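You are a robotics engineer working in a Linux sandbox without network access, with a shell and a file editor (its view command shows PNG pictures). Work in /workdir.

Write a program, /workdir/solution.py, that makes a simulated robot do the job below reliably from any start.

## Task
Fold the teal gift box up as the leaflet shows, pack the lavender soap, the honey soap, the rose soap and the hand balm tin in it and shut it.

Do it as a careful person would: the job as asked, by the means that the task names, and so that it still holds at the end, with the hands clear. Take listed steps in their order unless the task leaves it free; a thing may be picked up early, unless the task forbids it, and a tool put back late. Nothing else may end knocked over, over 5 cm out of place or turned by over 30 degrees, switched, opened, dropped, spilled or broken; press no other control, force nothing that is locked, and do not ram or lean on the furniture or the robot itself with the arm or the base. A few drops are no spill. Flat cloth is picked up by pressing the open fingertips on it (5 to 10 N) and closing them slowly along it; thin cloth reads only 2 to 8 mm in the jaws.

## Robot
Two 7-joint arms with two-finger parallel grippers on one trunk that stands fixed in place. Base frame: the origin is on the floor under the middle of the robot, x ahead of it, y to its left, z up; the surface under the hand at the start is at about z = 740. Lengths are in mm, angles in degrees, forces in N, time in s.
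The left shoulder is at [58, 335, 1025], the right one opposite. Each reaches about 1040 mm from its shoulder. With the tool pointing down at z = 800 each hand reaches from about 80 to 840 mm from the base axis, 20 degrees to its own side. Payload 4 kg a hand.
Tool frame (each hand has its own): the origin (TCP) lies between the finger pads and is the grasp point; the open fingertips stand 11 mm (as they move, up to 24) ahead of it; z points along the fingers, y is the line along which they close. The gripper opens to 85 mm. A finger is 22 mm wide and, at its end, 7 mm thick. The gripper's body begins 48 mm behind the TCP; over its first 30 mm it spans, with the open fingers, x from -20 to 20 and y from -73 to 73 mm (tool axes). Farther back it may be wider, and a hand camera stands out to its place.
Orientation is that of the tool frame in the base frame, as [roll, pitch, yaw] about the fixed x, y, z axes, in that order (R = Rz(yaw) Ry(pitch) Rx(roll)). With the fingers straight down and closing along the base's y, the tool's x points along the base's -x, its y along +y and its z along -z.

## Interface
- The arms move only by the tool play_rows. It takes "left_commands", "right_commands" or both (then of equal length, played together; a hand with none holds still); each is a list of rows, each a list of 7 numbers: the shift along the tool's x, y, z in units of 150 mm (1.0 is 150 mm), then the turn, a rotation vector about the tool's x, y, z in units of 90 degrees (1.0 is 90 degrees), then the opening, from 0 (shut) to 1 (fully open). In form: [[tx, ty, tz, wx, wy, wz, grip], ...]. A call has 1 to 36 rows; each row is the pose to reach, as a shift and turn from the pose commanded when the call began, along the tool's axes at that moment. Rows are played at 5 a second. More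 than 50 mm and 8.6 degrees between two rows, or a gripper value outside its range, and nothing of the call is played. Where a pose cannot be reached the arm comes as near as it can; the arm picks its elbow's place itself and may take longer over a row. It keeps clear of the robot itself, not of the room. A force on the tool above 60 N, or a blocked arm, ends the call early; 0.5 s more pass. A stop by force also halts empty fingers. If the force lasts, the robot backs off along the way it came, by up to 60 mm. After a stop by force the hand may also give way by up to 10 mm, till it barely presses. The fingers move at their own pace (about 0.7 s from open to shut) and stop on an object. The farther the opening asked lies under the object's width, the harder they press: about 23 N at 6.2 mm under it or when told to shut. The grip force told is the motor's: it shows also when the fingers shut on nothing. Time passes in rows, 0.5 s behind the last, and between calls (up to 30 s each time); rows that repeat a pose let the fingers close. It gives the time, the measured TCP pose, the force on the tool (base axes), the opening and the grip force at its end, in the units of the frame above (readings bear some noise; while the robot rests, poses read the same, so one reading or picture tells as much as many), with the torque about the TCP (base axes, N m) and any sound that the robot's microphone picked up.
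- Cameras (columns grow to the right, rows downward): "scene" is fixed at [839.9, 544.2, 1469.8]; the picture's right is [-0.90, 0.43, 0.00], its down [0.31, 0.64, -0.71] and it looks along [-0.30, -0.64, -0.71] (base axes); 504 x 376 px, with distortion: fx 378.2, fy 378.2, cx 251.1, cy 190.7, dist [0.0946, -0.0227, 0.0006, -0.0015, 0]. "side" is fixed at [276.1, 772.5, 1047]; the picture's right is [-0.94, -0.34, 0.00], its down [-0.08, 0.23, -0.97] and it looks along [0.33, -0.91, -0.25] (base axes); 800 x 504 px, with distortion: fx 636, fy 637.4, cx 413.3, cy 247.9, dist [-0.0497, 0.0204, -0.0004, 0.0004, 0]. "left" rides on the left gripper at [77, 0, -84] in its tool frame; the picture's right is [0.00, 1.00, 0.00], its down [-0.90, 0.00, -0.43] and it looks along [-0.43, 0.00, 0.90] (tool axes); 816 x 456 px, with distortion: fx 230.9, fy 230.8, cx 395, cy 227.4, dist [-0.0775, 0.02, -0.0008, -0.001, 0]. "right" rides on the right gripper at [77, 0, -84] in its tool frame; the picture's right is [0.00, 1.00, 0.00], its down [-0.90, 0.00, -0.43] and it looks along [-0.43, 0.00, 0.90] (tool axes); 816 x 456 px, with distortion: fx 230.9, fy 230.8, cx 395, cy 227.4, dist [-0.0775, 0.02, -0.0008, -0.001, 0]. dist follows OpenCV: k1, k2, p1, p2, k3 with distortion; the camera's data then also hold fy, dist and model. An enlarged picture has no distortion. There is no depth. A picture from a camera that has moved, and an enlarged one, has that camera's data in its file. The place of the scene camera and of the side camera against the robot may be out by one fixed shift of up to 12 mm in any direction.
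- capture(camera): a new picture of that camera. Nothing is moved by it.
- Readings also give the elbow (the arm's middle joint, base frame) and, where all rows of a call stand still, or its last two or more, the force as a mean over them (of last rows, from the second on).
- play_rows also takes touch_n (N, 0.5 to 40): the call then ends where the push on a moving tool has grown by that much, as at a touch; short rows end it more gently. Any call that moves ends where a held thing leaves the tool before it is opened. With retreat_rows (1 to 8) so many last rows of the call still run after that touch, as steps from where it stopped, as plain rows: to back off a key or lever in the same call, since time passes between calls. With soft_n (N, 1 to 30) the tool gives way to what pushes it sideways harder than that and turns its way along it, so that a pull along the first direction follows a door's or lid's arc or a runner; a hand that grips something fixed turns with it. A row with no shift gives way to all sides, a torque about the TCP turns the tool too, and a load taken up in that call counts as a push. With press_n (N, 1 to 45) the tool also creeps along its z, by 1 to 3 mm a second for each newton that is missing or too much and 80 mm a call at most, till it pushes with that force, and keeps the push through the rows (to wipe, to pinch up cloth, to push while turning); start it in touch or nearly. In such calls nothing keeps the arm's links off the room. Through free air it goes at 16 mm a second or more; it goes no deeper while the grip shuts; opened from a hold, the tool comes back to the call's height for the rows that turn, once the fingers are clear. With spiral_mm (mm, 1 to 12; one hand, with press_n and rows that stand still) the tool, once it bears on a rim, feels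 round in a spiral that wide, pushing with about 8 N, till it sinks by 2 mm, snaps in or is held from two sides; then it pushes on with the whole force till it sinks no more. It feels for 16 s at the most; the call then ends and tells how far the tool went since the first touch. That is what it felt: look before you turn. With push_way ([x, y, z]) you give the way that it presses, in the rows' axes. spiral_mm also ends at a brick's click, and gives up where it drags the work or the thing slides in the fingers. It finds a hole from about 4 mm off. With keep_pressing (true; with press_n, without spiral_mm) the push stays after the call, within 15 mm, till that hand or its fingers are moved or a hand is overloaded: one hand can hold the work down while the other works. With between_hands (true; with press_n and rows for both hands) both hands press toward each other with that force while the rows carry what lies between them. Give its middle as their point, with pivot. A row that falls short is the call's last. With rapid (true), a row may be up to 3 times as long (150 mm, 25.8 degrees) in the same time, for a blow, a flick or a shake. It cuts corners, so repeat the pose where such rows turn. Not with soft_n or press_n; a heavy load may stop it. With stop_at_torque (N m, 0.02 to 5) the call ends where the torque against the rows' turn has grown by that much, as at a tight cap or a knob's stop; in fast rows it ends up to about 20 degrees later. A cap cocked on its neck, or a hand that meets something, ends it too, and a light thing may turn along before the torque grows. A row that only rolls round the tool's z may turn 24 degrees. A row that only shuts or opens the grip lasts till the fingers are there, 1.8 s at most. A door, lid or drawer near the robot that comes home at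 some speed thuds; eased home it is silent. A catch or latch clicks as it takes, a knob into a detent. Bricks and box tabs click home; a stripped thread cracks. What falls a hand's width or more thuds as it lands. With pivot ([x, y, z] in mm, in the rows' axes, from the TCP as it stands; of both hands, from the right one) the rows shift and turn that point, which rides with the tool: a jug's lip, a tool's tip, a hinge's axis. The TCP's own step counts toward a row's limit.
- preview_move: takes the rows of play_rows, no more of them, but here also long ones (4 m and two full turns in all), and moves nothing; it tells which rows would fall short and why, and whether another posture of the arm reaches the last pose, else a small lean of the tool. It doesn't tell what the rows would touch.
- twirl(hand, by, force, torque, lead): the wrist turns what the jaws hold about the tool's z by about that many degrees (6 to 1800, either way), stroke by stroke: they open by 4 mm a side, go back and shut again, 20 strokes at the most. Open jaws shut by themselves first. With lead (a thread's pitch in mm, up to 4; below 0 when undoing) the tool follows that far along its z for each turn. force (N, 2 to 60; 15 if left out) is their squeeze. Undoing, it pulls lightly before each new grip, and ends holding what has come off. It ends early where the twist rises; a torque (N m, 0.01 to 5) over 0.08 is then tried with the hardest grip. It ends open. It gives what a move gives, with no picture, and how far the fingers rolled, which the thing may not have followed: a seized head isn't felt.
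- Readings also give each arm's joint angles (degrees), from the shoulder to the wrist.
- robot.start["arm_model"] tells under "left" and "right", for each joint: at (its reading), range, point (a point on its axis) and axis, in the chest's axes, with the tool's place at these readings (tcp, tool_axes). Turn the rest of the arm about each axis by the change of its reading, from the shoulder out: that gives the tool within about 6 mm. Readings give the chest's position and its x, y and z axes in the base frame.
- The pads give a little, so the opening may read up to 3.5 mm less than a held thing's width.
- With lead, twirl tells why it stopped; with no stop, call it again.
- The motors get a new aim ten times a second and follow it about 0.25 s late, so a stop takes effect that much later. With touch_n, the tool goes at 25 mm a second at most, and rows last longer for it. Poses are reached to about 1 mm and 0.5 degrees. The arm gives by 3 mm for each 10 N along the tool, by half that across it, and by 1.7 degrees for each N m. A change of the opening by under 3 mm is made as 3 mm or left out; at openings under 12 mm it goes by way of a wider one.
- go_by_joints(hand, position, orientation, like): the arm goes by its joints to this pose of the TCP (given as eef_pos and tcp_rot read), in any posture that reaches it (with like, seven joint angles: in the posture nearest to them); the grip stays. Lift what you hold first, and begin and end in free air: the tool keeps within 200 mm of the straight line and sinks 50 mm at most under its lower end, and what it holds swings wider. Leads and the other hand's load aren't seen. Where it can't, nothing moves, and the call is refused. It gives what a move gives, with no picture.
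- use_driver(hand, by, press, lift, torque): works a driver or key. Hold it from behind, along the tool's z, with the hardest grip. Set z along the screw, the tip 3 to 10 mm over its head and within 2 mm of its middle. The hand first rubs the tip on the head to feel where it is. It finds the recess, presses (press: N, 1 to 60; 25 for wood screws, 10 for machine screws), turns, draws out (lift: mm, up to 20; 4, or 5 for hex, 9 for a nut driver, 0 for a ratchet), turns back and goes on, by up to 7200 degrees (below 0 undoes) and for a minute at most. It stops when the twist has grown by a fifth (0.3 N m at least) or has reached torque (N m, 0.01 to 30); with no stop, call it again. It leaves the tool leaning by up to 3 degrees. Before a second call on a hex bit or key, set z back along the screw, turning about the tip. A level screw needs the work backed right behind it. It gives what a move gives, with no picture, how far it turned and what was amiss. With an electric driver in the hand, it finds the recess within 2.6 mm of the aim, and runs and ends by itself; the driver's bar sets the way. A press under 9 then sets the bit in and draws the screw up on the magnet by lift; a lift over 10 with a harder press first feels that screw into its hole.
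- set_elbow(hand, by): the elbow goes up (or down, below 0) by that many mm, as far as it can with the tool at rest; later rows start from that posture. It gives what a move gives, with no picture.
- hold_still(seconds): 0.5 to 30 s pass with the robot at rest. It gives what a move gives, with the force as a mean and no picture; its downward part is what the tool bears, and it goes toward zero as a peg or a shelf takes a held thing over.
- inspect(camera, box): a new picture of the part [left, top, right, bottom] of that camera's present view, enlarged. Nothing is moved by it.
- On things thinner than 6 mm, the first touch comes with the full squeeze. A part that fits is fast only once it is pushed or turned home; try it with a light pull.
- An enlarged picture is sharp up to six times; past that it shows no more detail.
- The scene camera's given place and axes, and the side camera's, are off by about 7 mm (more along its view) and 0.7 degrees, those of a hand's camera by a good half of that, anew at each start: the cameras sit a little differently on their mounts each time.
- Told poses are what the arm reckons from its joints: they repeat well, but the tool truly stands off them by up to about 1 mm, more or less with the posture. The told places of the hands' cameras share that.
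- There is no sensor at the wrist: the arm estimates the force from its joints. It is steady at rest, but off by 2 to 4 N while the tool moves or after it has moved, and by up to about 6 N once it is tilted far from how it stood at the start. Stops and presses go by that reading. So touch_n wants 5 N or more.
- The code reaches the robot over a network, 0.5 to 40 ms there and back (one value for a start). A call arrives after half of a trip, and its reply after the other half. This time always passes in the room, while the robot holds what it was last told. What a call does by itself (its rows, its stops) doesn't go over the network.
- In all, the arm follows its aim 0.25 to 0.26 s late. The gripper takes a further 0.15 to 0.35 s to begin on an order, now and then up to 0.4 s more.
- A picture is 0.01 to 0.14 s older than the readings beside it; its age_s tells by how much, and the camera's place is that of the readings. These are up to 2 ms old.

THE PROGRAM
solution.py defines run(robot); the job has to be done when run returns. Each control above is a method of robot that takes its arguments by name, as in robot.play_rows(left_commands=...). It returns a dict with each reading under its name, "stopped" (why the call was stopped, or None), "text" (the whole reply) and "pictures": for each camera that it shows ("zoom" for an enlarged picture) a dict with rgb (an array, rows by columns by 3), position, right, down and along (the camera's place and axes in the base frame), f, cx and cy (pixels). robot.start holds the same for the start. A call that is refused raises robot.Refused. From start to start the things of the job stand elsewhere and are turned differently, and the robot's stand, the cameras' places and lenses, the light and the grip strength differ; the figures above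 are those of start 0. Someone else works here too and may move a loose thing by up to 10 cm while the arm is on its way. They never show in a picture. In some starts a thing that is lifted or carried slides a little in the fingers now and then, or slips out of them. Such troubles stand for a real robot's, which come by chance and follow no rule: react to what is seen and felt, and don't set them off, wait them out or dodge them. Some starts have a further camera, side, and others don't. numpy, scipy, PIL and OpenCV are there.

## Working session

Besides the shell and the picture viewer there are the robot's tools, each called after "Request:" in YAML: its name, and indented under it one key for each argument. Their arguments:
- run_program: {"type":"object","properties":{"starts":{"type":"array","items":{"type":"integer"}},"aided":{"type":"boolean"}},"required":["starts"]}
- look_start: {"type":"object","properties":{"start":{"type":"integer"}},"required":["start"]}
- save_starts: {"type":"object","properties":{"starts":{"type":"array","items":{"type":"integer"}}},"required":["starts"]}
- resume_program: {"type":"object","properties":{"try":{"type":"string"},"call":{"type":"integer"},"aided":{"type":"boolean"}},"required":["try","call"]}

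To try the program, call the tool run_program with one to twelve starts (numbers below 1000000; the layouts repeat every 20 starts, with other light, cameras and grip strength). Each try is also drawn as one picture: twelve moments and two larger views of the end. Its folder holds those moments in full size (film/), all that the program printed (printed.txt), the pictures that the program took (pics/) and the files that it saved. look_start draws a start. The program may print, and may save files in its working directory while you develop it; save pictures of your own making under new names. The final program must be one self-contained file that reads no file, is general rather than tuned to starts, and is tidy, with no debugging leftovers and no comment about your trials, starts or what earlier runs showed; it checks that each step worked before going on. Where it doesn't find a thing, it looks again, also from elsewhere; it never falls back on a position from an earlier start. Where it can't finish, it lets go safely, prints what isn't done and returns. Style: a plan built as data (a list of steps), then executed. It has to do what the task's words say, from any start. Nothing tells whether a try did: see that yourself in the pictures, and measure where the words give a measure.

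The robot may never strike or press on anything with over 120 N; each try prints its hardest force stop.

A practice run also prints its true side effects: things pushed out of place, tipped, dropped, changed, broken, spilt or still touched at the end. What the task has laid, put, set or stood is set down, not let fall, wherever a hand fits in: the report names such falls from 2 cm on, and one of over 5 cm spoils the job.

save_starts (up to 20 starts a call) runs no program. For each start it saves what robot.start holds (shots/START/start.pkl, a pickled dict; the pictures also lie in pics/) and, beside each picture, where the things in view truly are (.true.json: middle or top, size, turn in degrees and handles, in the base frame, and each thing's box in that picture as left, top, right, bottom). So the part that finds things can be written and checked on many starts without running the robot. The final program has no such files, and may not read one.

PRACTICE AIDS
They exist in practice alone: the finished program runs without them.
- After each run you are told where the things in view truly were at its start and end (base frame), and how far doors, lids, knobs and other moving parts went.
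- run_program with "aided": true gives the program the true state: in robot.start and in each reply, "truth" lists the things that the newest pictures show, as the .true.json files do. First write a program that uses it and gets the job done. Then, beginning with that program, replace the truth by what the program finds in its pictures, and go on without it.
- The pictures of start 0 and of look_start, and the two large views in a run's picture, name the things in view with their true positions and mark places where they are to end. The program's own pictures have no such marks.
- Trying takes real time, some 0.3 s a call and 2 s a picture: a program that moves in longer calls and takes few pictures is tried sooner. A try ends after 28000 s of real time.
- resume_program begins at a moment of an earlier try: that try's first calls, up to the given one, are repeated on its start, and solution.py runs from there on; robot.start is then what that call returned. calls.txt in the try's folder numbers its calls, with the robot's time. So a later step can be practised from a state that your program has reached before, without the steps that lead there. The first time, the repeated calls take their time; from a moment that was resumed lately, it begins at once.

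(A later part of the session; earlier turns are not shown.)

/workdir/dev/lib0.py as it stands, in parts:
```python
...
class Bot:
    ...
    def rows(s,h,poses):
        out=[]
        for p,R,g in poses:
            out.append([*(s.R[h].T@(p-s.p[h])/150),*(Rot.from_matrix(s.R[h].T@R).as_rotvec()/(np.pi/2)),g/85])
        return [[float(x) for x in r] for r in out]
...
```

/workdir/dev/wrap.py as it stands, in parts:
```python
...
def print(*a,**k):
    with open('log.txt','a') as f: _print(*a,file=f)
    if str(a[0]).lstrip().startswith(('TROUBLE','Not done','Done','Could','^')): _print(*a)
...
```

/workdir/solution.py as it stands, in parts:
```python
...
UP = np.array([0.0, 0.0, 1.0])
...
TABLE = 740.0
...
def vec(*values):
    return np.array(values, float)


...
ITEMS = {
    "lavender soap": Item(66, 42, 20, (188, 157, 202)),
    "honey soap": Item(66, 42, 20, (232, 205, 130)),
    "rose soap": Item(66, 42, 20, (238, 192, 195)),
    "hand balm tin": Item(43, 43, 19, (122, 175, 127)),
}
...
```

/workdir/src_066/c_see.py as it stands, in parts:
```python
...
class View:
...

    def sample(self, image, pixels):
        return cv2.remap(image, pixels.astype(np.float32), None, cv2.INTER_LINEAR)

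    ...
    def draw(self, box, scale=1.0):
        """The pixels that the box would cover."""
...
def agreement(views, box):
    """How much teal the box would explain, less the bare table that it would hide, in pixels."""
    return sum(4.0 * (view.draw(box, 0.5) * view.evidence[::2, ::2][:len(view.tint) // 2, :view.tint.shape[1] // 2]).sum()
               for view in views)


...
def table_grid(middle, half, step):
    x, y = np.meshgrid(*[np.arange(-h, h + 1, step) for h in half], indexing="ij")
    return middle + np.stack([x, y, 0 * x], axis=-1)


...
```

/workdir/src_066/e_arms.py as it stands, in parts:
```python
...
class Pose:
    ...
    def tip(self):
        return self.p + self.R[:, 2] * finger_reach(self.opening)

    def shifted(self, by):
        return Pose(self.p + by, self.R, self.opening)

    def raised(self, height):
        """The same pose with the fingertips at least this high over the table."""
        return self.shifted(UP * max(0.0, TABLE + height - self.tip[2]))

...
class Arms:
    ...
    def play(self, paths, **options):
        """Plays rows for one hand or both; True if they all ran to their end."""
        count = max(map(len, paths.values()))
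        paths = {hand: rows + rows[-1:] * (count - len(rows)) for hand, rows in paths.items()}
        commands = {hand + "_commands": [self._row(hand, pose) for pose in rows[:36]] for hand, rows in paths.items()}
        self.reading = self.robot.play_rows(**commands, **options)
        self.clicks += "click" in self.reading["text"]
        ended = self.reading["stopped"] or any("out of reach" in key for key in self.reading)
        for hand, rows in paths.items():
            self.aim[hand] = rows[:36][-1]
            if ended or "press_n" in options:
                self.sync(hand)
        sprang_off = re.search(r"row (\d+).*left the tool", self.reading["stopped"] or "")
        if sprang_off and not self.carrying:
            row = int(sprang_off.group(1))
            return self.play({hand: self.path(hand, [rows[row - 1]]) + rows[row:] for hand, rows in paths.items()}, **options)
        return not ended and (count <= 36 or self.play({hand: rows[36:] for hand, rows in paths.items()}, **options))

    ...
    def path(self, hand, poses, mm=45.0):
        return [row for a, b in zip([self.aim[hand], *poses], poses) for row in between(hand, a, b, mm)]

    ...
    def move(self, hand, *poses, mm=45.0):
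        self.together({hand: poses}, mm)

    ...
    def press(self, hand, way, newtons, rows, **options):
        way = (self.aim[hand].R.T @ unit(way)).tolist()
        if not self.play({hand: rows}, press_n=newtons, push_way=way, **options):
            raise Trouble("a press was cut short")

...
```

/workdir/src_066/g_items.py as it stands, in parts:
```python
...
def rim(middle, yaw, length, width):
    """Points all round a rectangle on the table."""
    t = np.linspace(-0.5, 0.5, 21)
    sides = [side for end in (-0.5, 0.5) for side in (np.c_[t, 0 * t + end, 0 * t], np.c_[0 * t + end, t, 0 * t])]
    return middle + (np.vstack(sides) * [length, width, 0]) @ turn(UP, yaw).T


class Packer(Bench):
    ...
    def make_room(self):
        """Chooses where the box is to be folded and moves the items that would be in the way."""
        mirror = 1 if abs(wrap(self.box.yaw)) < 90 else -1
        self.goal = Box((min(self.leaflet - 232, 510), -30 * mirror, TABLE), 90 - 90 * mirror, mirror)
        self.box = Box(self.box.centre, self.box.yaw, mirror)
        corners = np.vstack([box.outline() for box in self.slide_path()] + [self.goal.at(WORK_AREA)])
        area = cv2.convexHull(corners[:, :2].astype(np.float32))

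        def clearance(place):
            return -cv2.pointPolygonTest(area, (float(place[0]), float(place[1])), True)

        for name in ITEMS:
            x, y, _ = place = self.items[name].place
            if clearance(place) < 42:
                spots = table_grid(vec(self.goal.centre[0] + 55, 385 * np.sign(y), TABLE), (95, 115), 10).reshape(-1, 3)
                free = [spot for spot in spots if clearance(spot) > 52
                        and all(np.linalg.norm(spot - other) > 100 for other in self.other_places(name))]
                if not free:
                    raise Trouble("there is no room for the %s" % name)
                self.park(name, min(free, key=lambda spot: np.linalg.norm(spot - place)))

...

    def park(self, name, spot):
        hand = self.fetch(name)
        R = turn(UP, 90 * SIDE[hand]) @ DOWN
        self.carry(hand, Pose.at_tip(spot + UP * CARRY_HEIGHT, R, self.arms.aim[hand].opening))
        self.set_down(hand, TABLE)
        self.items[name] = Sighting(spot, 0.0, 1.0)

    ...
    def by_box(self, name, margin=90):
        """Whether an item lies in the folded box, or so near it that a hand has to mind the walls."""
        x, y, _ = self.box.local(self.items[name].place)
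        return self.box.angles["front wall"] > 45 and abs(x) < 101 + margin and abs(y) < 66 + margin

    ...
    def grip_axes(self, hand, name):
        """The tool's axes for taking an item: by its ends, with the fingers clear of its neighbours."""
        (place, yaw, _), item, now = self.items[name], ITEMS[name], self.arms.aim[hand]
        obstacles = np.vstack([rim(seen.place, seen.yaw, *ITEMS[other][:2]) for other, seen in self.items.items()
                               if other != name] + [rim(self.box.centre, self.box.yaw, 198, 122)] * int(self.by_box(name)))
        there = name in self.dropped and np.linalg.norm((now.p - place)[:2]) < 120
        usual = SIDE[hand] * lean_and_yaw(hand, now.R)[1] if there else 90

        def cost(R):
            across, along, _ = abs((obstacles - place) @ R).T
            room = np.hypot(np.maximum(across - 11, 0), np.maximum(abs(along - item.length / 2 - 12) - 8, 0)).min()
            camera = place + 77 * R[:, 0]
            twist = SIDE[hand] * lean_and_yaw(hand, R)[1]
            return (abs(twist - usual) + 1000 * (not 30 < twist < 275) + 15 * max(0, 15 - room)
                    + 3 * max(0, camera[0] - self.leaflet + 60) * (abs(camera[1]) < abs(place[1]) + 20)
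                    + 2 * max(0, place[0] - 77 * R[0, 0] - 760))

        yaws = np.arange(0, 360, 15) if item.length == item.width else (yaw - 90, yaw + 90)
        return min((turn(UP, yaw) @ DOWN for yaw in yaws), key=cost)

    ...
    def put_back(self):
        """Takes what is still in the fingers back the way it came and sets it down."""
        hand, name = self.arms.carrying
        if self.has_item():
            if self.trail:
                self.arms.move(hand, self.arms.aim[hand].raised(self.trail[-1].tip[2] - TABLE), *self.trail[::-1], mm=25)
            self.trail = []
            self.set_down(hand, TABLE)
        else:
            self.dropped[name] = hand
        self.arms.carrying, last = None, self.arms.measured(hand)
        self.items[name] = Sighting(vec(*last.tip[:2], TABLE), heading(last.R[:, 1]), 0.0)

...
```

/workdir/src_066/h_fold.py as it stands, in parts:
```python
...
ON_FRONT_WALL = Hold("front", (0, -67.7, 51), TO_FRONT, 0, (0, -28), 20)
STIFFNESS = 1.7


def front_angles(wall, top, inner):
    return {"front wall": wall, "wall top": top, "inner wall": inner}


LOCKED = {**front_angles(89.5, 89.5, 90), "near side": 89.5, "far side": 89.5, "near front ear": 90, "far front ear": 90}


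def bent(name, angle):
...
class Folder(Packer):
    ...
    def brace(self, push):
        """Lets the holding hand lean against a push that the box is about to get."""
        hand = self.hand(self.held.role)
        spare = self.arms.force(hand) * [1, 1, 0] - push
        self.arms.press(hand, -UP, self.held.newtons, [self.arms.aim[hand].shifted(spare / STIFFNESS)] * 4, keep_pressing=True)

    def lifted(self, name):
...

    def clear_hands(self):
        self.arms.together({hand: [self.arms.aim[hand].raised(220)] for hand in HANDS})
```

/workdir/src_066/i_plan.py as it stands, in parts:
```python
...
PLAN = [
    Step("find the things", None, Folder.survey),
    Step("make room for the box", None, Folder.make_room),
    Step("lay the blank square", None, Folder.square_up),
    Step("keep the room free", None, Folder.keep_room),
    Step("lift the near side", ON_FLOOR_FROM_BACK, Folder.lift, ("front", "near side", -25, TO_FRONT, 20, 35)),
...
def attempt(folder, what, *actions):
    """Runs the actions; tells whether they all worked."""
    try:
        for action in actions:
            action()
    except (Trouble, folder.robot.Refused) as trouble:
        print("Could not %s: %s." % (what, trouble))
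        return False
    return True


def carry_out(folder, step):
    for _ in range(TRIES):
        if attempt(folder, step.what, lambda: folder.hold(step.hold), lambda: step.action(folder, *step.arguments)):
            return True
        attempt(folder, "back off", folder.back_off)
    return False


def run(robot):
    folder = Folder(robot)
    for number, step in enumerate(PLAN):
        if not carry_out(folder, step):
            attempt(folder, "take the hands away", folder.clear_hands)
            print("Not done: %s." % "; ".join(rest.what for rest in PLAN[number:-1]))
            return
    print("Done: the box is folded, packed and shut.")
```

View /workdir/v.png

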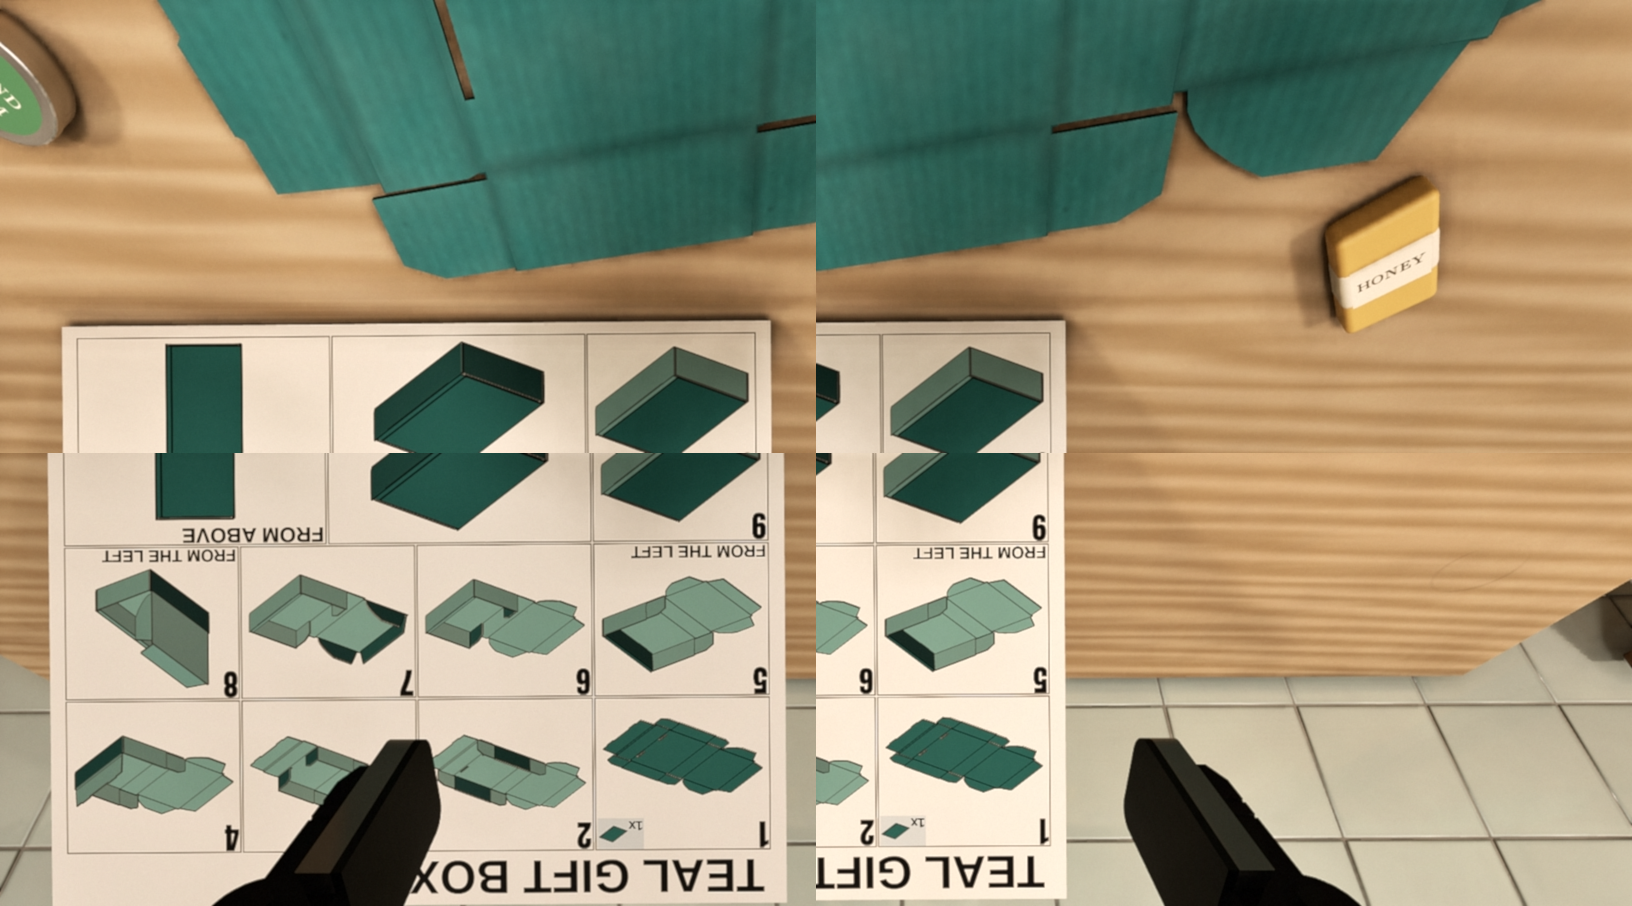

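```bash
cd /workdir && python - <<'P'
import re
def sub(f,a,b):
    s=open(f).read(); assert s.count(a)==1,(f,a,s.count(a)); open(f,'w').write(s.replace(a,b))
sub('src/c_see.py','''    return sum(4.0 * (view.draw(box, 0.5) * view.evidence[::2, ::2][:len(view.tint) // 2, :view.tint.shape[1] // 2]).sum()
               for view in views)
''','''    return sum(4.0 * (view.draw(box, 0.5) * view.evidence[:-1:2, :-1:2]).sum() for view in views)
''')
sub('src/e_arms.py','''            return self.play({hand: self.path(hand, [rows[row - 1]]) + rows[row:] for hand, rows in paths.items()}, **options)
''','''            rest = {hand: self.path(hand, [rows[row - 1]]) + rows[row:] for hand, rows in paths.items()}
            return self.play(rest, **options)
''')
sub('src/g_items.py','''        obstacles = np.vstack([rim(seen.place, seen.yaw, *ITEMS[other][:2]) for other, seen in self.items.items()
                               if other != name] + [rim(self.box.centre, self.box.yaw, 198, 122)] * int(self.by_box(name)))
''','''        walls = [rim(self.box.centre, self.box.yaw, 198, 122)] if self.by_box(name) else []
        obstacles = np.vstack(walls + [rim(seen.place, seen.yaw, *ITEMS[other][:2])
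                                       for other, seen in self.items.items() if other != name])
''')
sub('src/g_items.py','''                self.arms.move(hand, self.arms.aim[hand].raised(self.trail[-1].tip[2] - TABLE), *self.trail[::-1], mm=25)
''','''                lifted = self.arms.aim[hand].raised(self.trail[-1].tip[2] - TABLE)
                self.arms.move(hand, lifted, *self.trail[::-1], mm=25)
''')
sub('src/h_fold.py','''LOCKED = {**front_angles(89.5, 89.5, 90), "near side": 89.5, "far side": 89.5, "near front ear": 90, "far front ear": 90}
''','''LOCKED = {**front_angles(89.5, 89.5, 90), "near side": 89.5, "far side": 89.5,
          "near front ear": 90, "far front ear": 90}
''')
sub('src/h_fold.py','''        self.arms.press(hand, -UP, self.held.newtons, [self.arms.aim[hand].shifted(spare / STIFFNESS)] * 4, keep_pressing=True)
''','''        leaning = self.arms.aim[hand].shifted(spare / STIFFNESS)
        self.arms.press(hand, -UP, self.held.newtons, [leaning] * 4, keep_pressing=True)
''')
sub('src/h_fold.py','''STIFFNESS = 1.7
''','''STIFFNESS = 1.7  # N for each mm that a hand is aimed sideways into what it touches
''')
sub('src/h_fold.py','''    def clear_hands(self):
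''','''    def clear_hands(self):
        """Raises both hands well over the box."""
''')
sub('src/g_items.py','''    def park(self, name, spot):
''','''    def park(self, name, spot):
        """Moves an item to a free spot on the table."""
''')
sub('src/i_plan.py','''    except (Trouble, folder.robot.Refused) as trouble:''','''    except (Trouble, folder.robot.Refused, np.linalg.LinAlgError, cv2.error) as trouble:''')
sub('src/i_plan.py','''def carry_out(folder, step):
''','''def carry_out(folder, step):
    """Tries a step, freeing the hands after each miss; tells whether it worked in the end."""
''')
sub('src/i_plan.py','''for rest in PLAN[number:-1]))''','''for rest in PLAN[number:-1] or [step]))''')
import numpy as np
for n in (376,456,504,816,455):
    assert len(np.zeros(n)[:-1:2])==int(n*.5)
P
dev/mk.sh final; awk 'length>120{print FILENAME": "FNR": "length}' solution.py
python - <<'P'
import ast,re,collections
s=open('/workdir/solution.py').read(); t=ast.parse(s)
words=collections.Counter(re.findall(r'[A-Za-z_]\w*',s))
for n in ast.walk(t):
    if isinstance(n,(ast.FunctionDef,ast.ClassDef)) and words[n.name]<2: print('unused def',n.name)
    if isinstance(n,ast.Name) and isinstance(n.ctx,ast.Store) and words[n.id]<2: print('unused name',n.id,n.lineno)
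    if isinstance(n,ast.Attribute) and isinstance(n.ctx,ast.Store) and words[n.attr]<2: print('unused attr',n.attr)
    if isinstance(n,ast.FunctionDef):
        loads={m.id for m in ast.walk(n) if isinstance(m,ast.Name) and isinstance(m.ctx,ast.Load)}
        for m in ast.walk(n):
            if isinstance(m,ast.Name) and isinstance(m.ctx,ast.Store) and m.id not in loads and m.id!='_': print('unused local',n.name,m.id,m.lineno)
        for a in n.args.args:
            if a.arg not in loads and a.arg!='self': print('unused arg',n.name,a.arg)
print([l for l in s.split('\n') if re.search(r'truth|open\(|pickle|debug|trial run|start \d',l)])
P
grep -n '#' solution.py
```

```text
unused def run
unused def on_plane
unused local make_room x 791
[]
25:# ---------------------------------------------------------------- geometry
67:# ---------------------------------------------------------------- the box
158:# ---------------------------------------------------------------- pictures
379:# ---------------------------------------------------------------- the things to pack, and the leaflet
454:# ---------------------------------------------------------------- moving the hands
615:# ---------------------------------------------------------------- knowing where things are
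745:# ---------------------------------------------------------------- handling the items
981:# ---------------------------------------------------------------- folding
988:STIFFNESS = 1.7  # N for each mm that a hand is aimed sideways into what it touches
1314:# ---------------------------------------------------------------- the plan
```

```bash
cd /workdir && python - <<'P'
def sub(f,a,b):
    s=open(f).read(); assert s.count(a)==1,(f,a,s.count(a)); open(f,'w').write(s.replace(a,b))
s=open('src/c_see.py').read()
i=s.index('    def on_plane'); j=s.index('    def sample')
open('src/c_see.py','w').write(s[:i]+s[j:])
sub('src/g_items.py','''            x, y, _ = place = self.items[name].place
            if clearance(place) < 42:
                spots = table_grid(vec(self.goal.centre[0] + 55, 385 * np.sign(y), TABLE), (95, 115), 10).reshape(-1, 3)
''','''            place = self.items[name].place
            if clearance(place) < 42:
                beside = vec(self.goal.centre[0] + 55, 385 * np.sign(place[1]), TABLE)
                spots = table_grid(beside, (95, 115), 10).reshape(-1, 3)
''')
P
dev/mk.sh final; python -c "import sys; sys.dont_write_bytecode=True; import solution; print(len(solution.PLAN))"; md5sum solution.py; diff <(cat runs/067_start100/solution.py) solution.py | grep -c '^[<>]'
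```

```text
29
48b78d7159e77b68f60232594c2ba9d3  solution.py
39
```

Request:
run_program:
  starts: [221,242,263,284,311,333,354,375,396,417,438,459]

```text
start 221: the program ran to its end; ended at 759 s after 404 calls; force stops 0; side effects: none; picture: runs/068_start221/film.png
truly, at the start (base frame, mm): teal gift box middle [619.0, -95.0, 741.0], turned 6.0 degrees; lavender soap middle [464.0, 315.0, 750.0], turned -11.0 degrees; teal gift box inside top [619.0, -94.0, 743.0], turned 6.0 degrees; honey soap middle [742.0, 319.0, 750.0], turned -150.0 degrees; rose soap middle [586.0, -377.0, 750.0], turned -81.0 degrees; hand balm tin middle [787.0, -363.0, 749.0], turned 134.0 degrees; teal gift box lid flap middle [594.0, 161.0, 741.0], turned to 0.0 degrees (shut 90.0, open 0.0); teal gift box left lid wing middle [487.0, 72.0, 741.0], turned to 0.0 degrees (shut 90.0, open 0.0); teal gift box lid middle [602.0, 80.0, 741.0], turned to -0.0 degrees (shut 90.0, open 0.0); teal gift box left back ear middle [486.0, -18.0, 741.0], turned to 0.0 degrees (shut 90.0, open 0.0); teal gift box back wall middle [610.0, -5.0, 741.0], turned to -0.0 degrees (shut 90.0, open 0.0); teal gift box right lid wing middle [716.0, 94.0, 741.0], turned to 0.0 degrees (shut 90.0, open 0.0); teal gift box left front ear middle [503.0, -200.0, 741.0], turned to -0.0 degrees (shut 90.0, open 0.0); teal gift box left side middle [494.0, -108.0, 741.0], turned to 0.0 degrees (shut 90.0, open 0.0); teal gift box right back ear middle [735.0, 7.0, 741.0], turned to 0.0 degrees (shut 90.0, open 0.0); teal gift box inner wall middle [633.0, -240.0, 741.0], turned to -0.0 degrees (shut 90.0, open 0.0)
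truly, at the end (base frame, mm): teal gift box middle [526.0, -35.0, 741.0], turned 1.0 degrees; lavender soap middle [482.0, -7.0, 753.0], turned 1.0 degrees; teal gift box inside top [526.0, -33.0, 743.0], turned 1.0 degrees; honey soap middle [571.0, -5.0, 753.0], turned -179.0 degrees; rose soap middle [483.0, -59.0, 753.0], turned 1.0 degrees; hand balm tin middle [571.0, -60.0, 752.0], turned -104.0 degrees; teal gift box lid middle [526.0, -28.0, 789.0], turned to 92.7 degrees (shut 90.0, open 0.0); teal gift box back wall middle [525.0, 33.0, 766.0], turned to 87.4 degrees (shut 90.0, open 0.0); teal gift box wall top middle [527.0, -99.0, 790.0], turned to 89.0 degrees (shut 90.0, open 0.0); teal gift box left back ear middle [450.0, 27.0, 766.0], turned to 89.4 degrees (shut 90.0, open 0.0); teal gift box right back ear middle [600.0, 29.0, 766.0], turned to 89.4 degrees (shut 90.0, open 0.0); teal gift box front wall middle [527.0, -102.0, 766.0], turned to 89.4 degrees (shut 90.0, open 0.0); teal gift box lid flap middle [527.0, -90.0, 770.0], turned to 86.9 degrees (shut 90.0, open 0.0); teal gift box inner wall middle [527.0, -95.0, 766.0], turned to 90.2 degrees (shut 90.0, open 0.0); teal gift box left lid wing middle [428.0, -32.0, 771.0], turned to 88.8 degrees (shut 90.0, open 0.0); teal gift box right lid wing middle [623.0, -29.0, 771.0], turned to 89.3 degrees (shut 90.0, open 0.0)
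truly, parts that move: teal gift box lid flap turns from 90 (shut) to 0 (open) degrees: 0 at the start, 0 to 105.3 on the way, 86.9 at the end; teal gift box left lid wing turns from 90 (shut) to 0 (open) degrees: 0 at the start, 0 to 153.4 on the way, 88.8 at the end; teal gift box lid turns from 90 (shut) to 0 (open) degrees: -0 at the start, -0.4 to 92.7 on the way, 92.7 at the end; teal gift box left back ear turns from 90 (shut) to 0 (open) degrees: 0 at the start, -31.1 to 145.9 on the way, 89.4 at the end; teal gift box back wall turns from 90 (shut) to 0 (open) degrees: -0 at the start, -0.1 to 90.5 on the way, 87.4 at the end; teal gift box right lid wing turns from 90 (shut) to 0 (open) degrees: 0 at the start, 0 to 154.1 on the way, 89.3 at the end; teal gift box left front ear turns from 90 (shut) to 0 (open) degrees: -0 at the start, -31.2 to 139.4 on the way, 89.6 at the end; teal gift box left side turns from 90 (shut) to 0 (open) degrees: 0 at the start, 0 to 147.6 on the way, 89.3 at the end
Could not make room for the box: a move was cut short: stopped in row 4 (left hand): the held thing left the tool; the commanded pose is now the measured one.
Could not pack the lavender soap: the lavender soap is not in the fingers.
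Done: the box is folded, packed and shut.

start 242: the program ran to its end; ended at 766 s after 409 calls; force stops 0; side effects: none; picture: runs/068_start242/film.png
truly, at the start (base frame, mm): teal gift box middle [500.0, -7.0, 741.0], turned -51.0 degrees; lavender soap middle [454.0, 336.0, 750.0], turned 87.0 degrees; teal gift box inside top [501.0, -6.0, 743.0], turned -51.0 degrees; honey soap middle [561.0, 257.0, 750.0], turned -161.0 degrees; rose soap middle [458.0, -249.0, 750.0], turned 154.0 degrees; hand balm tin middle [661.0, -359.0, 749.0], turned 13.0 degrees; teal gift box right front ear middle [507.0, -162.0, 741.0], turned to -0.0 degrees (shut 90.0, open 0.0); teal gift box right side middle [579.0, -104.0, 741.0], turned to 0.0 degrees (shut 90.0, open 0.0); teal gift box wall top middle [408.0, -81.0, 741.0], turned to -0.0 degrees (shut 90.0, open 0.0); teal gift box front wall middle [429.0, -64.0, 741.0], turned to -0.0 degrees (shut 90.0, open 0.0); teal gift box inner wall middle [387.0, -98.0, 741.0], turned to -0.0 degrees (shut 90.0, open 0.0); teal gift box right back ear middle [649.0, -47.0, 741.0], turned to 0.0 degrees (shut 90.0, open 0.0); teal gift box left lid wing middle [566.0, 195.0, 741.0], turned to 0.0 degrees (shut 90.0, open 0.0); teal gift box left back ear middle [491.0, 148.0, 741.0], turned to 0.0 degrees (shut 90.0, open 0.0); teal gift box back wall middle [570.0, 51.0, 741.0], turned to -0.0 degrees (shut 90.0, open 0.0); teal gift box left side middle [420.0, 91.0, 741.0], turned to 0.0 degrees (shut 90.0, open 0.0)
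truly, at the end (base frame, mm): teal gift box middle [516.0, -31.0, 741.0], turned -2.0 degrees; lavender soap middle [475.0, 0.0, 753.0], turned -2.0 degrees; teal gift box inside top [516.0, -30.0, 743.0], turned -2.0 degrees; honey soap middle [561.0, -5.0, 753.0], turned 178.0 degrees; rose soap middle [472.0, -53.0, 753.0], turned 178.0 degrees; hand balm tin middle [560.0, -57.0, 752.0], turned 11.0 degrees; teal gift box lid middle [516.0, -24.0, 788.0], turned to 93.6 degrees (shut 90.0, open 0.0); teal gift box back wall middle [518.0, 36.0, 766.0], turned to 87.4 degrees (shut 90.0, open 0.0); teal gift box wall top middle [514.0, -95.0, 790.0], turned to 89.4 degrees (shut 90.0, open 0.0); teal gift box right back ear middle [593.0, 30.0, 766.0], turned to 89.4 degrees (shut 90.0, open 0.0); teal gift box left back ear middle [443.0, 34.0, 766.0], turned to 89.4 degrees (shut 90.0, open 0.0); teal gift box front wall middle [514.0, -98.0, 766.0], turned to 89.4 degrees (shut 90.0, open 0.0); teal gift box inner wall middle [514.0, -91.0, 766.0], turned to 89.7 degrees (shut 90.0, open 0.0); teal gift box lid flap middle [514.0, -87.0, 768.0], turned to 86.1 degrees (shut 90.0, open 0.0); teal gift box right lid wing middle [614.0, -30.0, 770.0], turned to 88.5 degrees (shut 90.0, open 0.0); teal gift box left lid wing middle [419.0, -24.0, 770.0], turned to 89.0 degrees (shut 90.0, open 0.0)
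truly, parts that move: teal gift box right front ear turns from 90 (shut) to 0 (open) degrees: -0 at the start, -21.4 to 139.9 on the way, 89.6 at the end; teal gift box right side turns from 90 (shut) to 0 (open) degrees: 0 at the start, 0 to 143.9 on the way, 89.2 at the end; teal gift box wall top turns from 90 (shut) to 0 (open) degrees: -0 at the start, -0 to 98 on the way, 89.4 at the end; teal gift box front wall turns from 90 (shut) to 0 (open) degrees: -0 at the start, -0 to 93 on the way, 89.4 at the end; teal gift box inner wall turns from 90 (shut) to 0 (open) degrees: -0 at the start, -0 to 109.3 on the way, 89.7 at the end; teal gift box right back ear turns from 90 (shut) to 0 (open) degrees: 0 at the start, -21.4 to 147 on the way, 89.4 at the end; teal gift box left lid wing turns from 90 (shut) to 0 (open) degrees: 0 at the start, -0.1 to 154.3 on the way, 89 at the end; teal gift box left back ear turns from 90 (shut) to 0 (open) degrees: 0 at the start, -34.5 to 145.9 on the way, 89.4 at the end
Done: the box is folded, packed and shut.

start 263: the program ran to its end; ended at 763 s after 394 calls; force stops 0; side effects: none; picture: runs/068_start263/film.png
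truly, at the start (base frame, mm): teal gift box middle [383.0, 221.0, 741.0], turned -158.0 degrees; lavender soap middle [601.0, 455.0, 750.0], turned 30.0 degrees; teal gift box inside top [383.0, 219.0, 743.0], turned -158.0 degrees; honey soap middle [317.0, 418.0, 750.0], turned 149.0 degrees; rose soap middle [695.0, -134.0, 750.0], turned 6.0 degrees; hand balm tin middle [486.0, -169.0, 749.0], turned 22.0 degrees; teal gift box right lid wing middle [344.0, 12.0, 741.0], turned to 0.0 degrees (shut 90.0, open 0.0); teal gift box lid middle [449.0, 58.0, 741.0], turned to 0.0 degrees (shut 90.0, open 0.0); teal gift box lid flap middle [480.0, -17.0, 741.0], turned to 0.0 degrees (shut 90.0, open 0.0); teal gift box left front ear middle [464.0, 354.0, 741.0], turned to -0.0 degrees (shut 90.0, open 0.0); teal gift box right back ear middle [301.0, 90.0, 741.0], turned to 0.0 degrees (shut 90.0, open 0.0); teal gift box back wall middle [417.0, 137.0, 741.0], turned to -0.0 degrees (shut 90.0, open 0.0); teal gift box left side middle [499.0, 269.0, 741.0], turned to 0.0 degrees (shut 90.0, open 0.0); teal gift box inner wall middle [328.0, 355.0, 741.0], turned to 0.0 degrees (shut 90.0, open 0.0); teal gift box wall top middle [338.0, 330.0, 741.0], turned to 0.0 degrees (shut 90.0, open 0.0); teal gift box front wall middle [348.0, 305.0, 741.0], turned to -0.0 degrees (shut 90.0, open 0.0)
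truly, at the end (base frame, mm): teal gift box middle [446.0, 37.0, 741.0], turned -180.0 degrees; lavender soap middle [403.0, 60.0, 753.0], turned 1.0 degrees; teal gift box inside top [446.0, 35.0, 743.0], turned -180.0 degrees; honey soap middle [491.0, 61.0, 753.0], turned -180.0 degrees; rose soap middle [403.0, 7.0, 753.0], turned -179.0 degrees; hand balm tin middle [491.0, 10.0, 752.0], turned 22.0 degrees; teal gift box lid middle [446.0, 30.0, 789.0], turned to 93.0 degrees (shut 90.0, open 0.0); teal gift box back wall middle [447.0, -31.0, 766.0], turned to 87.4 degrees (shut 90.0, open 0.0); teal gift box wall top middle [446.0, 101.0, 790.0], turned to 89.6 degrees (shut 90.0, open 0.0); teal gift box right back ear middle [372.0, -27.0, 766.0], turned to 89.4 degrees (shut 90.0, open 0.0); teal gift box left back ear middle [521.0, -26.0, 766.0], turned to 89.4 degrees (shut 90.0, open 0.0); teal gift box front wall middle [446.0, 104.0, 766.0], turned to 89.4 degrees (shut 90.0, open 0.0); teal gift box lid flap middle [446.0, 92.0, 769.0], turned to 86.6 degrees (shut 90.0, open 0.0); teal gift box inner wall middle [446.0, 97.0, 766.0], turned to 89.6 degrees (shut 90.0, open 0.0); teal gift box right lid wing middle [349.0, 32.0, 771.0], turned to 89.0 degrees (shut 90.0, open 0.0); teal gift box left lid wing middle [544.0, 33.0, 771.0], turned to 88.8 degrees (shut 90.0, open 0.0)
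truly, parts that move: teal gift box right lid wing turns from 90 (shut) to 0 (open) degrees: 0 at the start, 0 to 153.8 on the way, 89 at the end; teal gift box lid turns from 90 (shut) to 0 (open) degrees: 0 at the start, -0.4 to 93 on the way, 93 at the end; teal gift box lid flap turns from 90 (shut) to 0 (open) degrees: 0 at the start, 0 to 105.3 on the way, 86.6 at the end; teal gift box left front ear turns from 90 (shut) to 0 (open) degrees: -0 at the start, -24.4 to 138.8 on the way, 89.6 at the end; teal gift box right back ear turns from 90 (shut) to 0 (open) degrees: 0 at the start, -40 to 147.8 on the way, 89.4 at the end; teal gift box back wall turns from 90 (shut) to 0 (open) degrees: -0 at the start, -0.1 to 90.5 on the way, 87.4 at the end; teal gift box left side turns from 90 (shut) to 0 (open) degrees: 0 at the start, 0 to 145 on the way, 89.7 at the end; teal gift box inner wall turns from 90 (shut) to 0 (open) degrees: 0 at the start, -0.6 to 109.6 on the way, 89.6 at the end
Done: the box is folded, packed and shut.

start 284: the program ran to its end; ended at 772 s after 420 calls; force stops 0; side effects: none; picture: runs/068_start284/film.png
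truly, at the start (base frame, mm): teal gift box middle [538.0, 34.0, 741.0], turned -23.0 degrees; lavender soap middle [438.0, 329.0, 750.0], turned -137.0 degrees; teal gift box inside top [539.0, 36.0, 743.0], turned -23.0 degrees; honey soap middle [677.0, 379.0, 750.0], turned -11.0 degrees; rose soap middle [469.0, -200.0, 750.0], turned 95.0 degrees; hand balm tin middle [611.0, -381.0, 749.0], turned -115.0 degrees; teal gift box left lid wing middle [502.0, 244.0, 741.0], turned to 0.0 degrees (shut 90.0, open 0.0); teal gift box left back ear middle [458.0, 166.0, 741.0], turned to 0.0 degrees (shut 90.0, open 0.0); teal gift box lid middle [607.0, 196.0, 741.0], turned to -0.0 degrees (shut 90.0, open 0.0); teal gift box back wall middle [574.0, 118.0, 741.0], turned to -0.0 degrees (shut 90.0, open 0.0); teal gift box lid flap middle [638.0, 271.0, 741.0], turned to 0.0 degrees (shut 90.0, open 0.0); teal gift box left side middle [423.0, 83.0, 741.0], turned to 0.0 degrees (shut 90.0, open 0.0); teal gift box inner wall middle [482.0, -100.0, 741.0], turned to -0.0 degrees (shut 90.0, open 0.0); teal gift box wall top middle [493.0, -75.0, 741.0], turned to -0.0 degrees (shut 90.0, open 0.0); teal gift box front wall middle [503.0, -50.0, 741.0], turned to -0.0 degrees (shut 90.0, open 0.0); teal gift box right lid wing middle [714.0, 154.0, 741.0], turned to 0.0 degrees (shut 90.0, open 0.0)
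truly, at the end (base frame, mm): teal gift box middle [485.0, -29.0, 741.0], turned 0.0 degrees; lavender soap middle [441.0, 0.0, 753.0], turned 179.0 degrees; teal gift box inside top [485.0, -28.0, 743.0], turned 0.0 degrees; honey soap middle [530.0, -2.0, 753.0], turned -1.0 degrees; rose soap middle [441.0, -53.0, 753.0], turned 179.0 degrees; hand balm tin middle [528.0, -54.0, 752.0], turned -116.0 degrees; teal gift box lid middle [485.0, -22.0, 789.0], turned to 93.2 degrees (shut 90.0, open 0.0); teal gift box back wall middle [485.0, 38.0, 766.0], turned to 87.4 degrees (shut 90.0, open 0.0); teal gift box wall top middle [484.0, -93.0, 790.0], turned to 89.5 degrees (shut 90.0, open 0.0); teal gift box left back ear middle [410.0, 35.0, 766.0], turned to 89.4 degrees (shut 90.0, open 0.0); teal gift box right back ear middle [560.0, 34.0, 766.0], turned to 89.4 degrees (shut 90.0, open 0.0); teal gift box front wall middle [484.0, -96.0, 766.0], turned to 89.4 degrees (shut 90.0, open 0.0); teal gift box lid flap middle [484.0, -85.0, 768.0], turned to 86.4 degrees (shut 90.0, open 0.0); teal gift box inner wall middle [484.0, -89.0, 766.0], turned to 89.6 degrees (shut 90.0, open 0.0); teal gift box left lid wing middle [387.0, -24.0, 771.0], turned to 89.1 degrees (shut 90.0, open 0.0); teal gift box right lid wing middle [582.0, -26.0, 771.0], turned to 89.2 degrees (shut 90.0, open 0.0)
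truly, parts that move: teal gift box left lid wing turns from 90 (shut) to 0 (open) degrees: 0 at the start, 0 to 153.5 on the way, 89.1 at the end; teal gift box left back ear turns from 90 (shut) to 0 (open) degrees: 0 at the start, -37.7 to 145.3 on the way, 89.4 at the end; teal gift box lid turns from 90 (shut) to 0 (open) degrees: -0 at the start, -0.5 to 93.2 on the way, 93.2 at the end; teal gift box back wall turns from 90 (shut) to 0 (open) degrees: -0 at the start, -0.1 to 90.5 on the way, 87.4 at the end; teal gift box lid flap turns from 90 (shut) to 0 (open) degrees: 0 at the start, 0 to 104.1 on the way, 86.4 at the end; teal gift box left side turns from 90 (shut) to 0 (open) degrees: 0 at the start, 0 to 149.1 on the way, 89.2 at the end; teal gift box inner wall turns from 90 (shut) to 0 (open) degrees: -0 at the start, -0 to 109.6 on the way, 89.6 at the end; teal gift box wall top turns from 90 (shut) to 0 (open) degrees: -0 at the start, -0 to 97.3 on the way, 89.5 at the end
Could not make room for the box: the fingers met something at the lavender soap.
Done: the box is folded, packed and shut.

start 311: the program ran to its end; ended at 737 s after 398 calls; force stops 0; side effects: none; picture: runs/068_start311/film.png
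truly, at the start (base frame, mm): teal gift box middle [475.0, -38.0, 741.0], turned -8.0 degrees; lavender soap middle [614.0, 245.0, 750.0], turned 155.0 degrees; teal gift box inside top [475.0, -36.0, 743.0], turned -8.0 degrees; honey soap middle [389.0, 302.0, 750.0], turned -169.0 degrees; rose soap middle [671.0, -442.0, 750.0], turned -81.0 degrees; hand balm tin middle [582.0, -352.0, 749.0], turned -134.0 degrees; teal gift box inner wall middle [454.0, -181.0, 741.0], turned to -0.0 degrees (shut 90.0, open 0.0); teal gift box wall top middle [458.0, -155.0, 741.0], turned to -0.0 degrees (shut 90.0, open 0.0); teal gift box right front ear middle [586.0, -147.0, 741.0], turned to -0.0 degrees (shut 90.0, open 0.0); teal gift box front wall middle [462.0, -127.0, 741.0], turned to -0.0 degrees (shut 90.0, open 0.0); teal gift box lid flap middle [512.0, 217.0, 741.0], turned to 0.0 degrees (shut 90.0, open 0.0); teal gift box lid middle [500.0, 137.0, 741.0], turned to -0.0 degrees (shut 90.0, open 0.0); leaflet middle [768.0, -122.0, 873.0], turned -98.0 degrees; teal gift box left lid wing middle [387.0, 156.0, 741.0], turned to 0.0 degrees (shut 90.0, open 0.0); teal gift box right side middle [599.0, -55.0, 741.0], turned to 0.0 degrees (shut 90.0, open 0.0); teal gift box right lid wing middle [614.0, 123.0, 741.0], turned to 0.0 degrees (shut 90.0, open 0.0)
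truly, at the end (base frame, mm): teal gift box middle [423.0, -31.0, 741.0], turned -1.0 degrees; lavender soap middle [380.0, 2.0, 753.0], turned 178.0 degrees; teal gift box inside top [423.0, -29.0, 743.0], turned -1.0 degrees; honey soap middle [469.0, -2.0, 753.0], turned 178.0 degrees; rose soap middle [380.0, -52.0, 753.0], turned -2.0 degrees; hand balm tin middle [468.0, -56.0, 752.0], turned -137.0 degrees; teal gift box lid middle [423.0, -24.0, 788.0], turned to 93.7 degrees (shut 90.0, open 0.0); teal gift box back wall middle [425.0, 37.0, 766.0], turned to 87.4 degrees (shut 90.0, open 0.0); teal gift box wall top middle [422.0, -95.0, 790.0], turned to 89.5 degrees (shut 90.0, open 0.0); teal gift box right back ear middle [499.0, 31.0, 766.0], turned to 89.4 degrees (shut 90.0, open 0.0); teal gift box left back ear middle [350.0, 34.0, 766.0], turned to 89.4 degrees (shut 90.0, open 0.0); teal gift box front wall middle [422.0, -98.0, 766.0], turned to 89.4 degrees (shut 90.0, open 0.0); teal gift box inner wall middle [422.0, -91.0, 766.0], turned to 89.7 degrees (shut 90.0, open 0.0); teal gift box right lid wing middle [520.0, -29.0, 770.0], turned to 89.5 degrees (shut 90.0, open 0.0); teal gift box lid flap middle [422.0, -86.0, 767.0], turned to 86.0 degrees (shut 90.0, open 0.0); teal gift box left lid wing middle [326.0, -24.0, 770.0], turned to 89.9 degrees (shut 90.0, open 0.0)
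truly, parts that move: teal gift box inner wall turns from 90 (shut) to 0 (open) degrees: -0 at the start, -0 to 108.9 on the way, 89.7 at the end; teal gift box wall top turns from 90 (shut) to 0 (open) degrees: -0 at the start, -0 to 98 on the way, 89.5 at the end; teal gift box right front ear turns from 90 (shut) to 0 (open) degrees: -0 at the start, -23 to 138.3 on the way, 89.6 at the end; teal gift box front wall turns from 90 (shut) to 0 (open) degrees: -0 at the start, -0 to 92.6 on the way, 89.4 at the end; teal gift box lid flap turns from 90 (shut) to 0 (open) degrees: 0 at the start, 0 to 105.9 on the way, 86 at the end; teal gift box lid turns from 90 (shut) to 0 (open) degrees: -0 at the start, -0.5 to 93.7 on the way, 93.7 at the end; teal gift box left lid wing turns from 90 (shut) to 0 (open) degrees: 0 at the start, 0 to 154.8 on the way, 89.9 at the end; teal gift box right side turns from 90 (shut) to 0 (open) degrees: 0 at the start, 0 to 144.5 on the way, 89.3 at the end
Done: the box is folded, packed and shut.

start 333: the program ran to its end; ended at 738 s after 376 calls; force stops 0; side effects: none; picture: runs/068_start333/film.png
truly, at the start (base frame, mm): teal gift box middle [495.0, 46.0, 741.0], turned 10.0 degrees; lavender soap middle [506.0, 527.0, 750.0], turned -81.0 degrees; teal gift box inside top [495.0, 47.0, 743.0], turned 10.0 degrees; honey soap middle [448.0, 419.0, 750.0], turned -7.0 degrees; rose soap middle [607.0, -203.0, 750.0], turned -88.0 degrees; hand balm tin middle [490.0, -190.0, 749.0], turned -120.0 degrees; teal gift box front wall middle [512.0, -44.0, 741.0], turned to -0.0 degrees (shut 90.0, open 0.0); teal gift box wall top middle [516.0, -71.0, 741.0], turned to -0.0 degrees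 (shut 90.0, open 0.0); teal gift box left front ear middle [388.0, -68.0, 741.0], turned to -0.0 degrees (shut 90.0, open 0.0); teal gift box inner wall middle [521.0, -97.0, 741.0], turned to -0.0 degrees (shut 90.0, open 0.0); teal gift box left side middle [372.0, 23.0, 741.0], turned to 0.0 degrees (shut 90.0, open 0.0); teal gift box right front ear middle [635.0, -23.0, 741.0], turned to -0.0 degrees (shut 90.0, open 0.0); teal gift box back wall middle [479.0, 135.0, 741.0], turned to -0.0 degrees (shut 90.0, open 0.0); teal gift box lid flap middle [449.0, 299.0, 741.0], turned to 0.0 degrees (shut 90.0, open 0.0); teal gift box left back ear middle [356.0, 112.0, 741.0], turned to 0.0 degrees (shut 90.0, open 0.0); teal gift box right side middle [619.0, 68.0, 741.0], turned to 0.0 degrees (shut 90.0, open 0.0)
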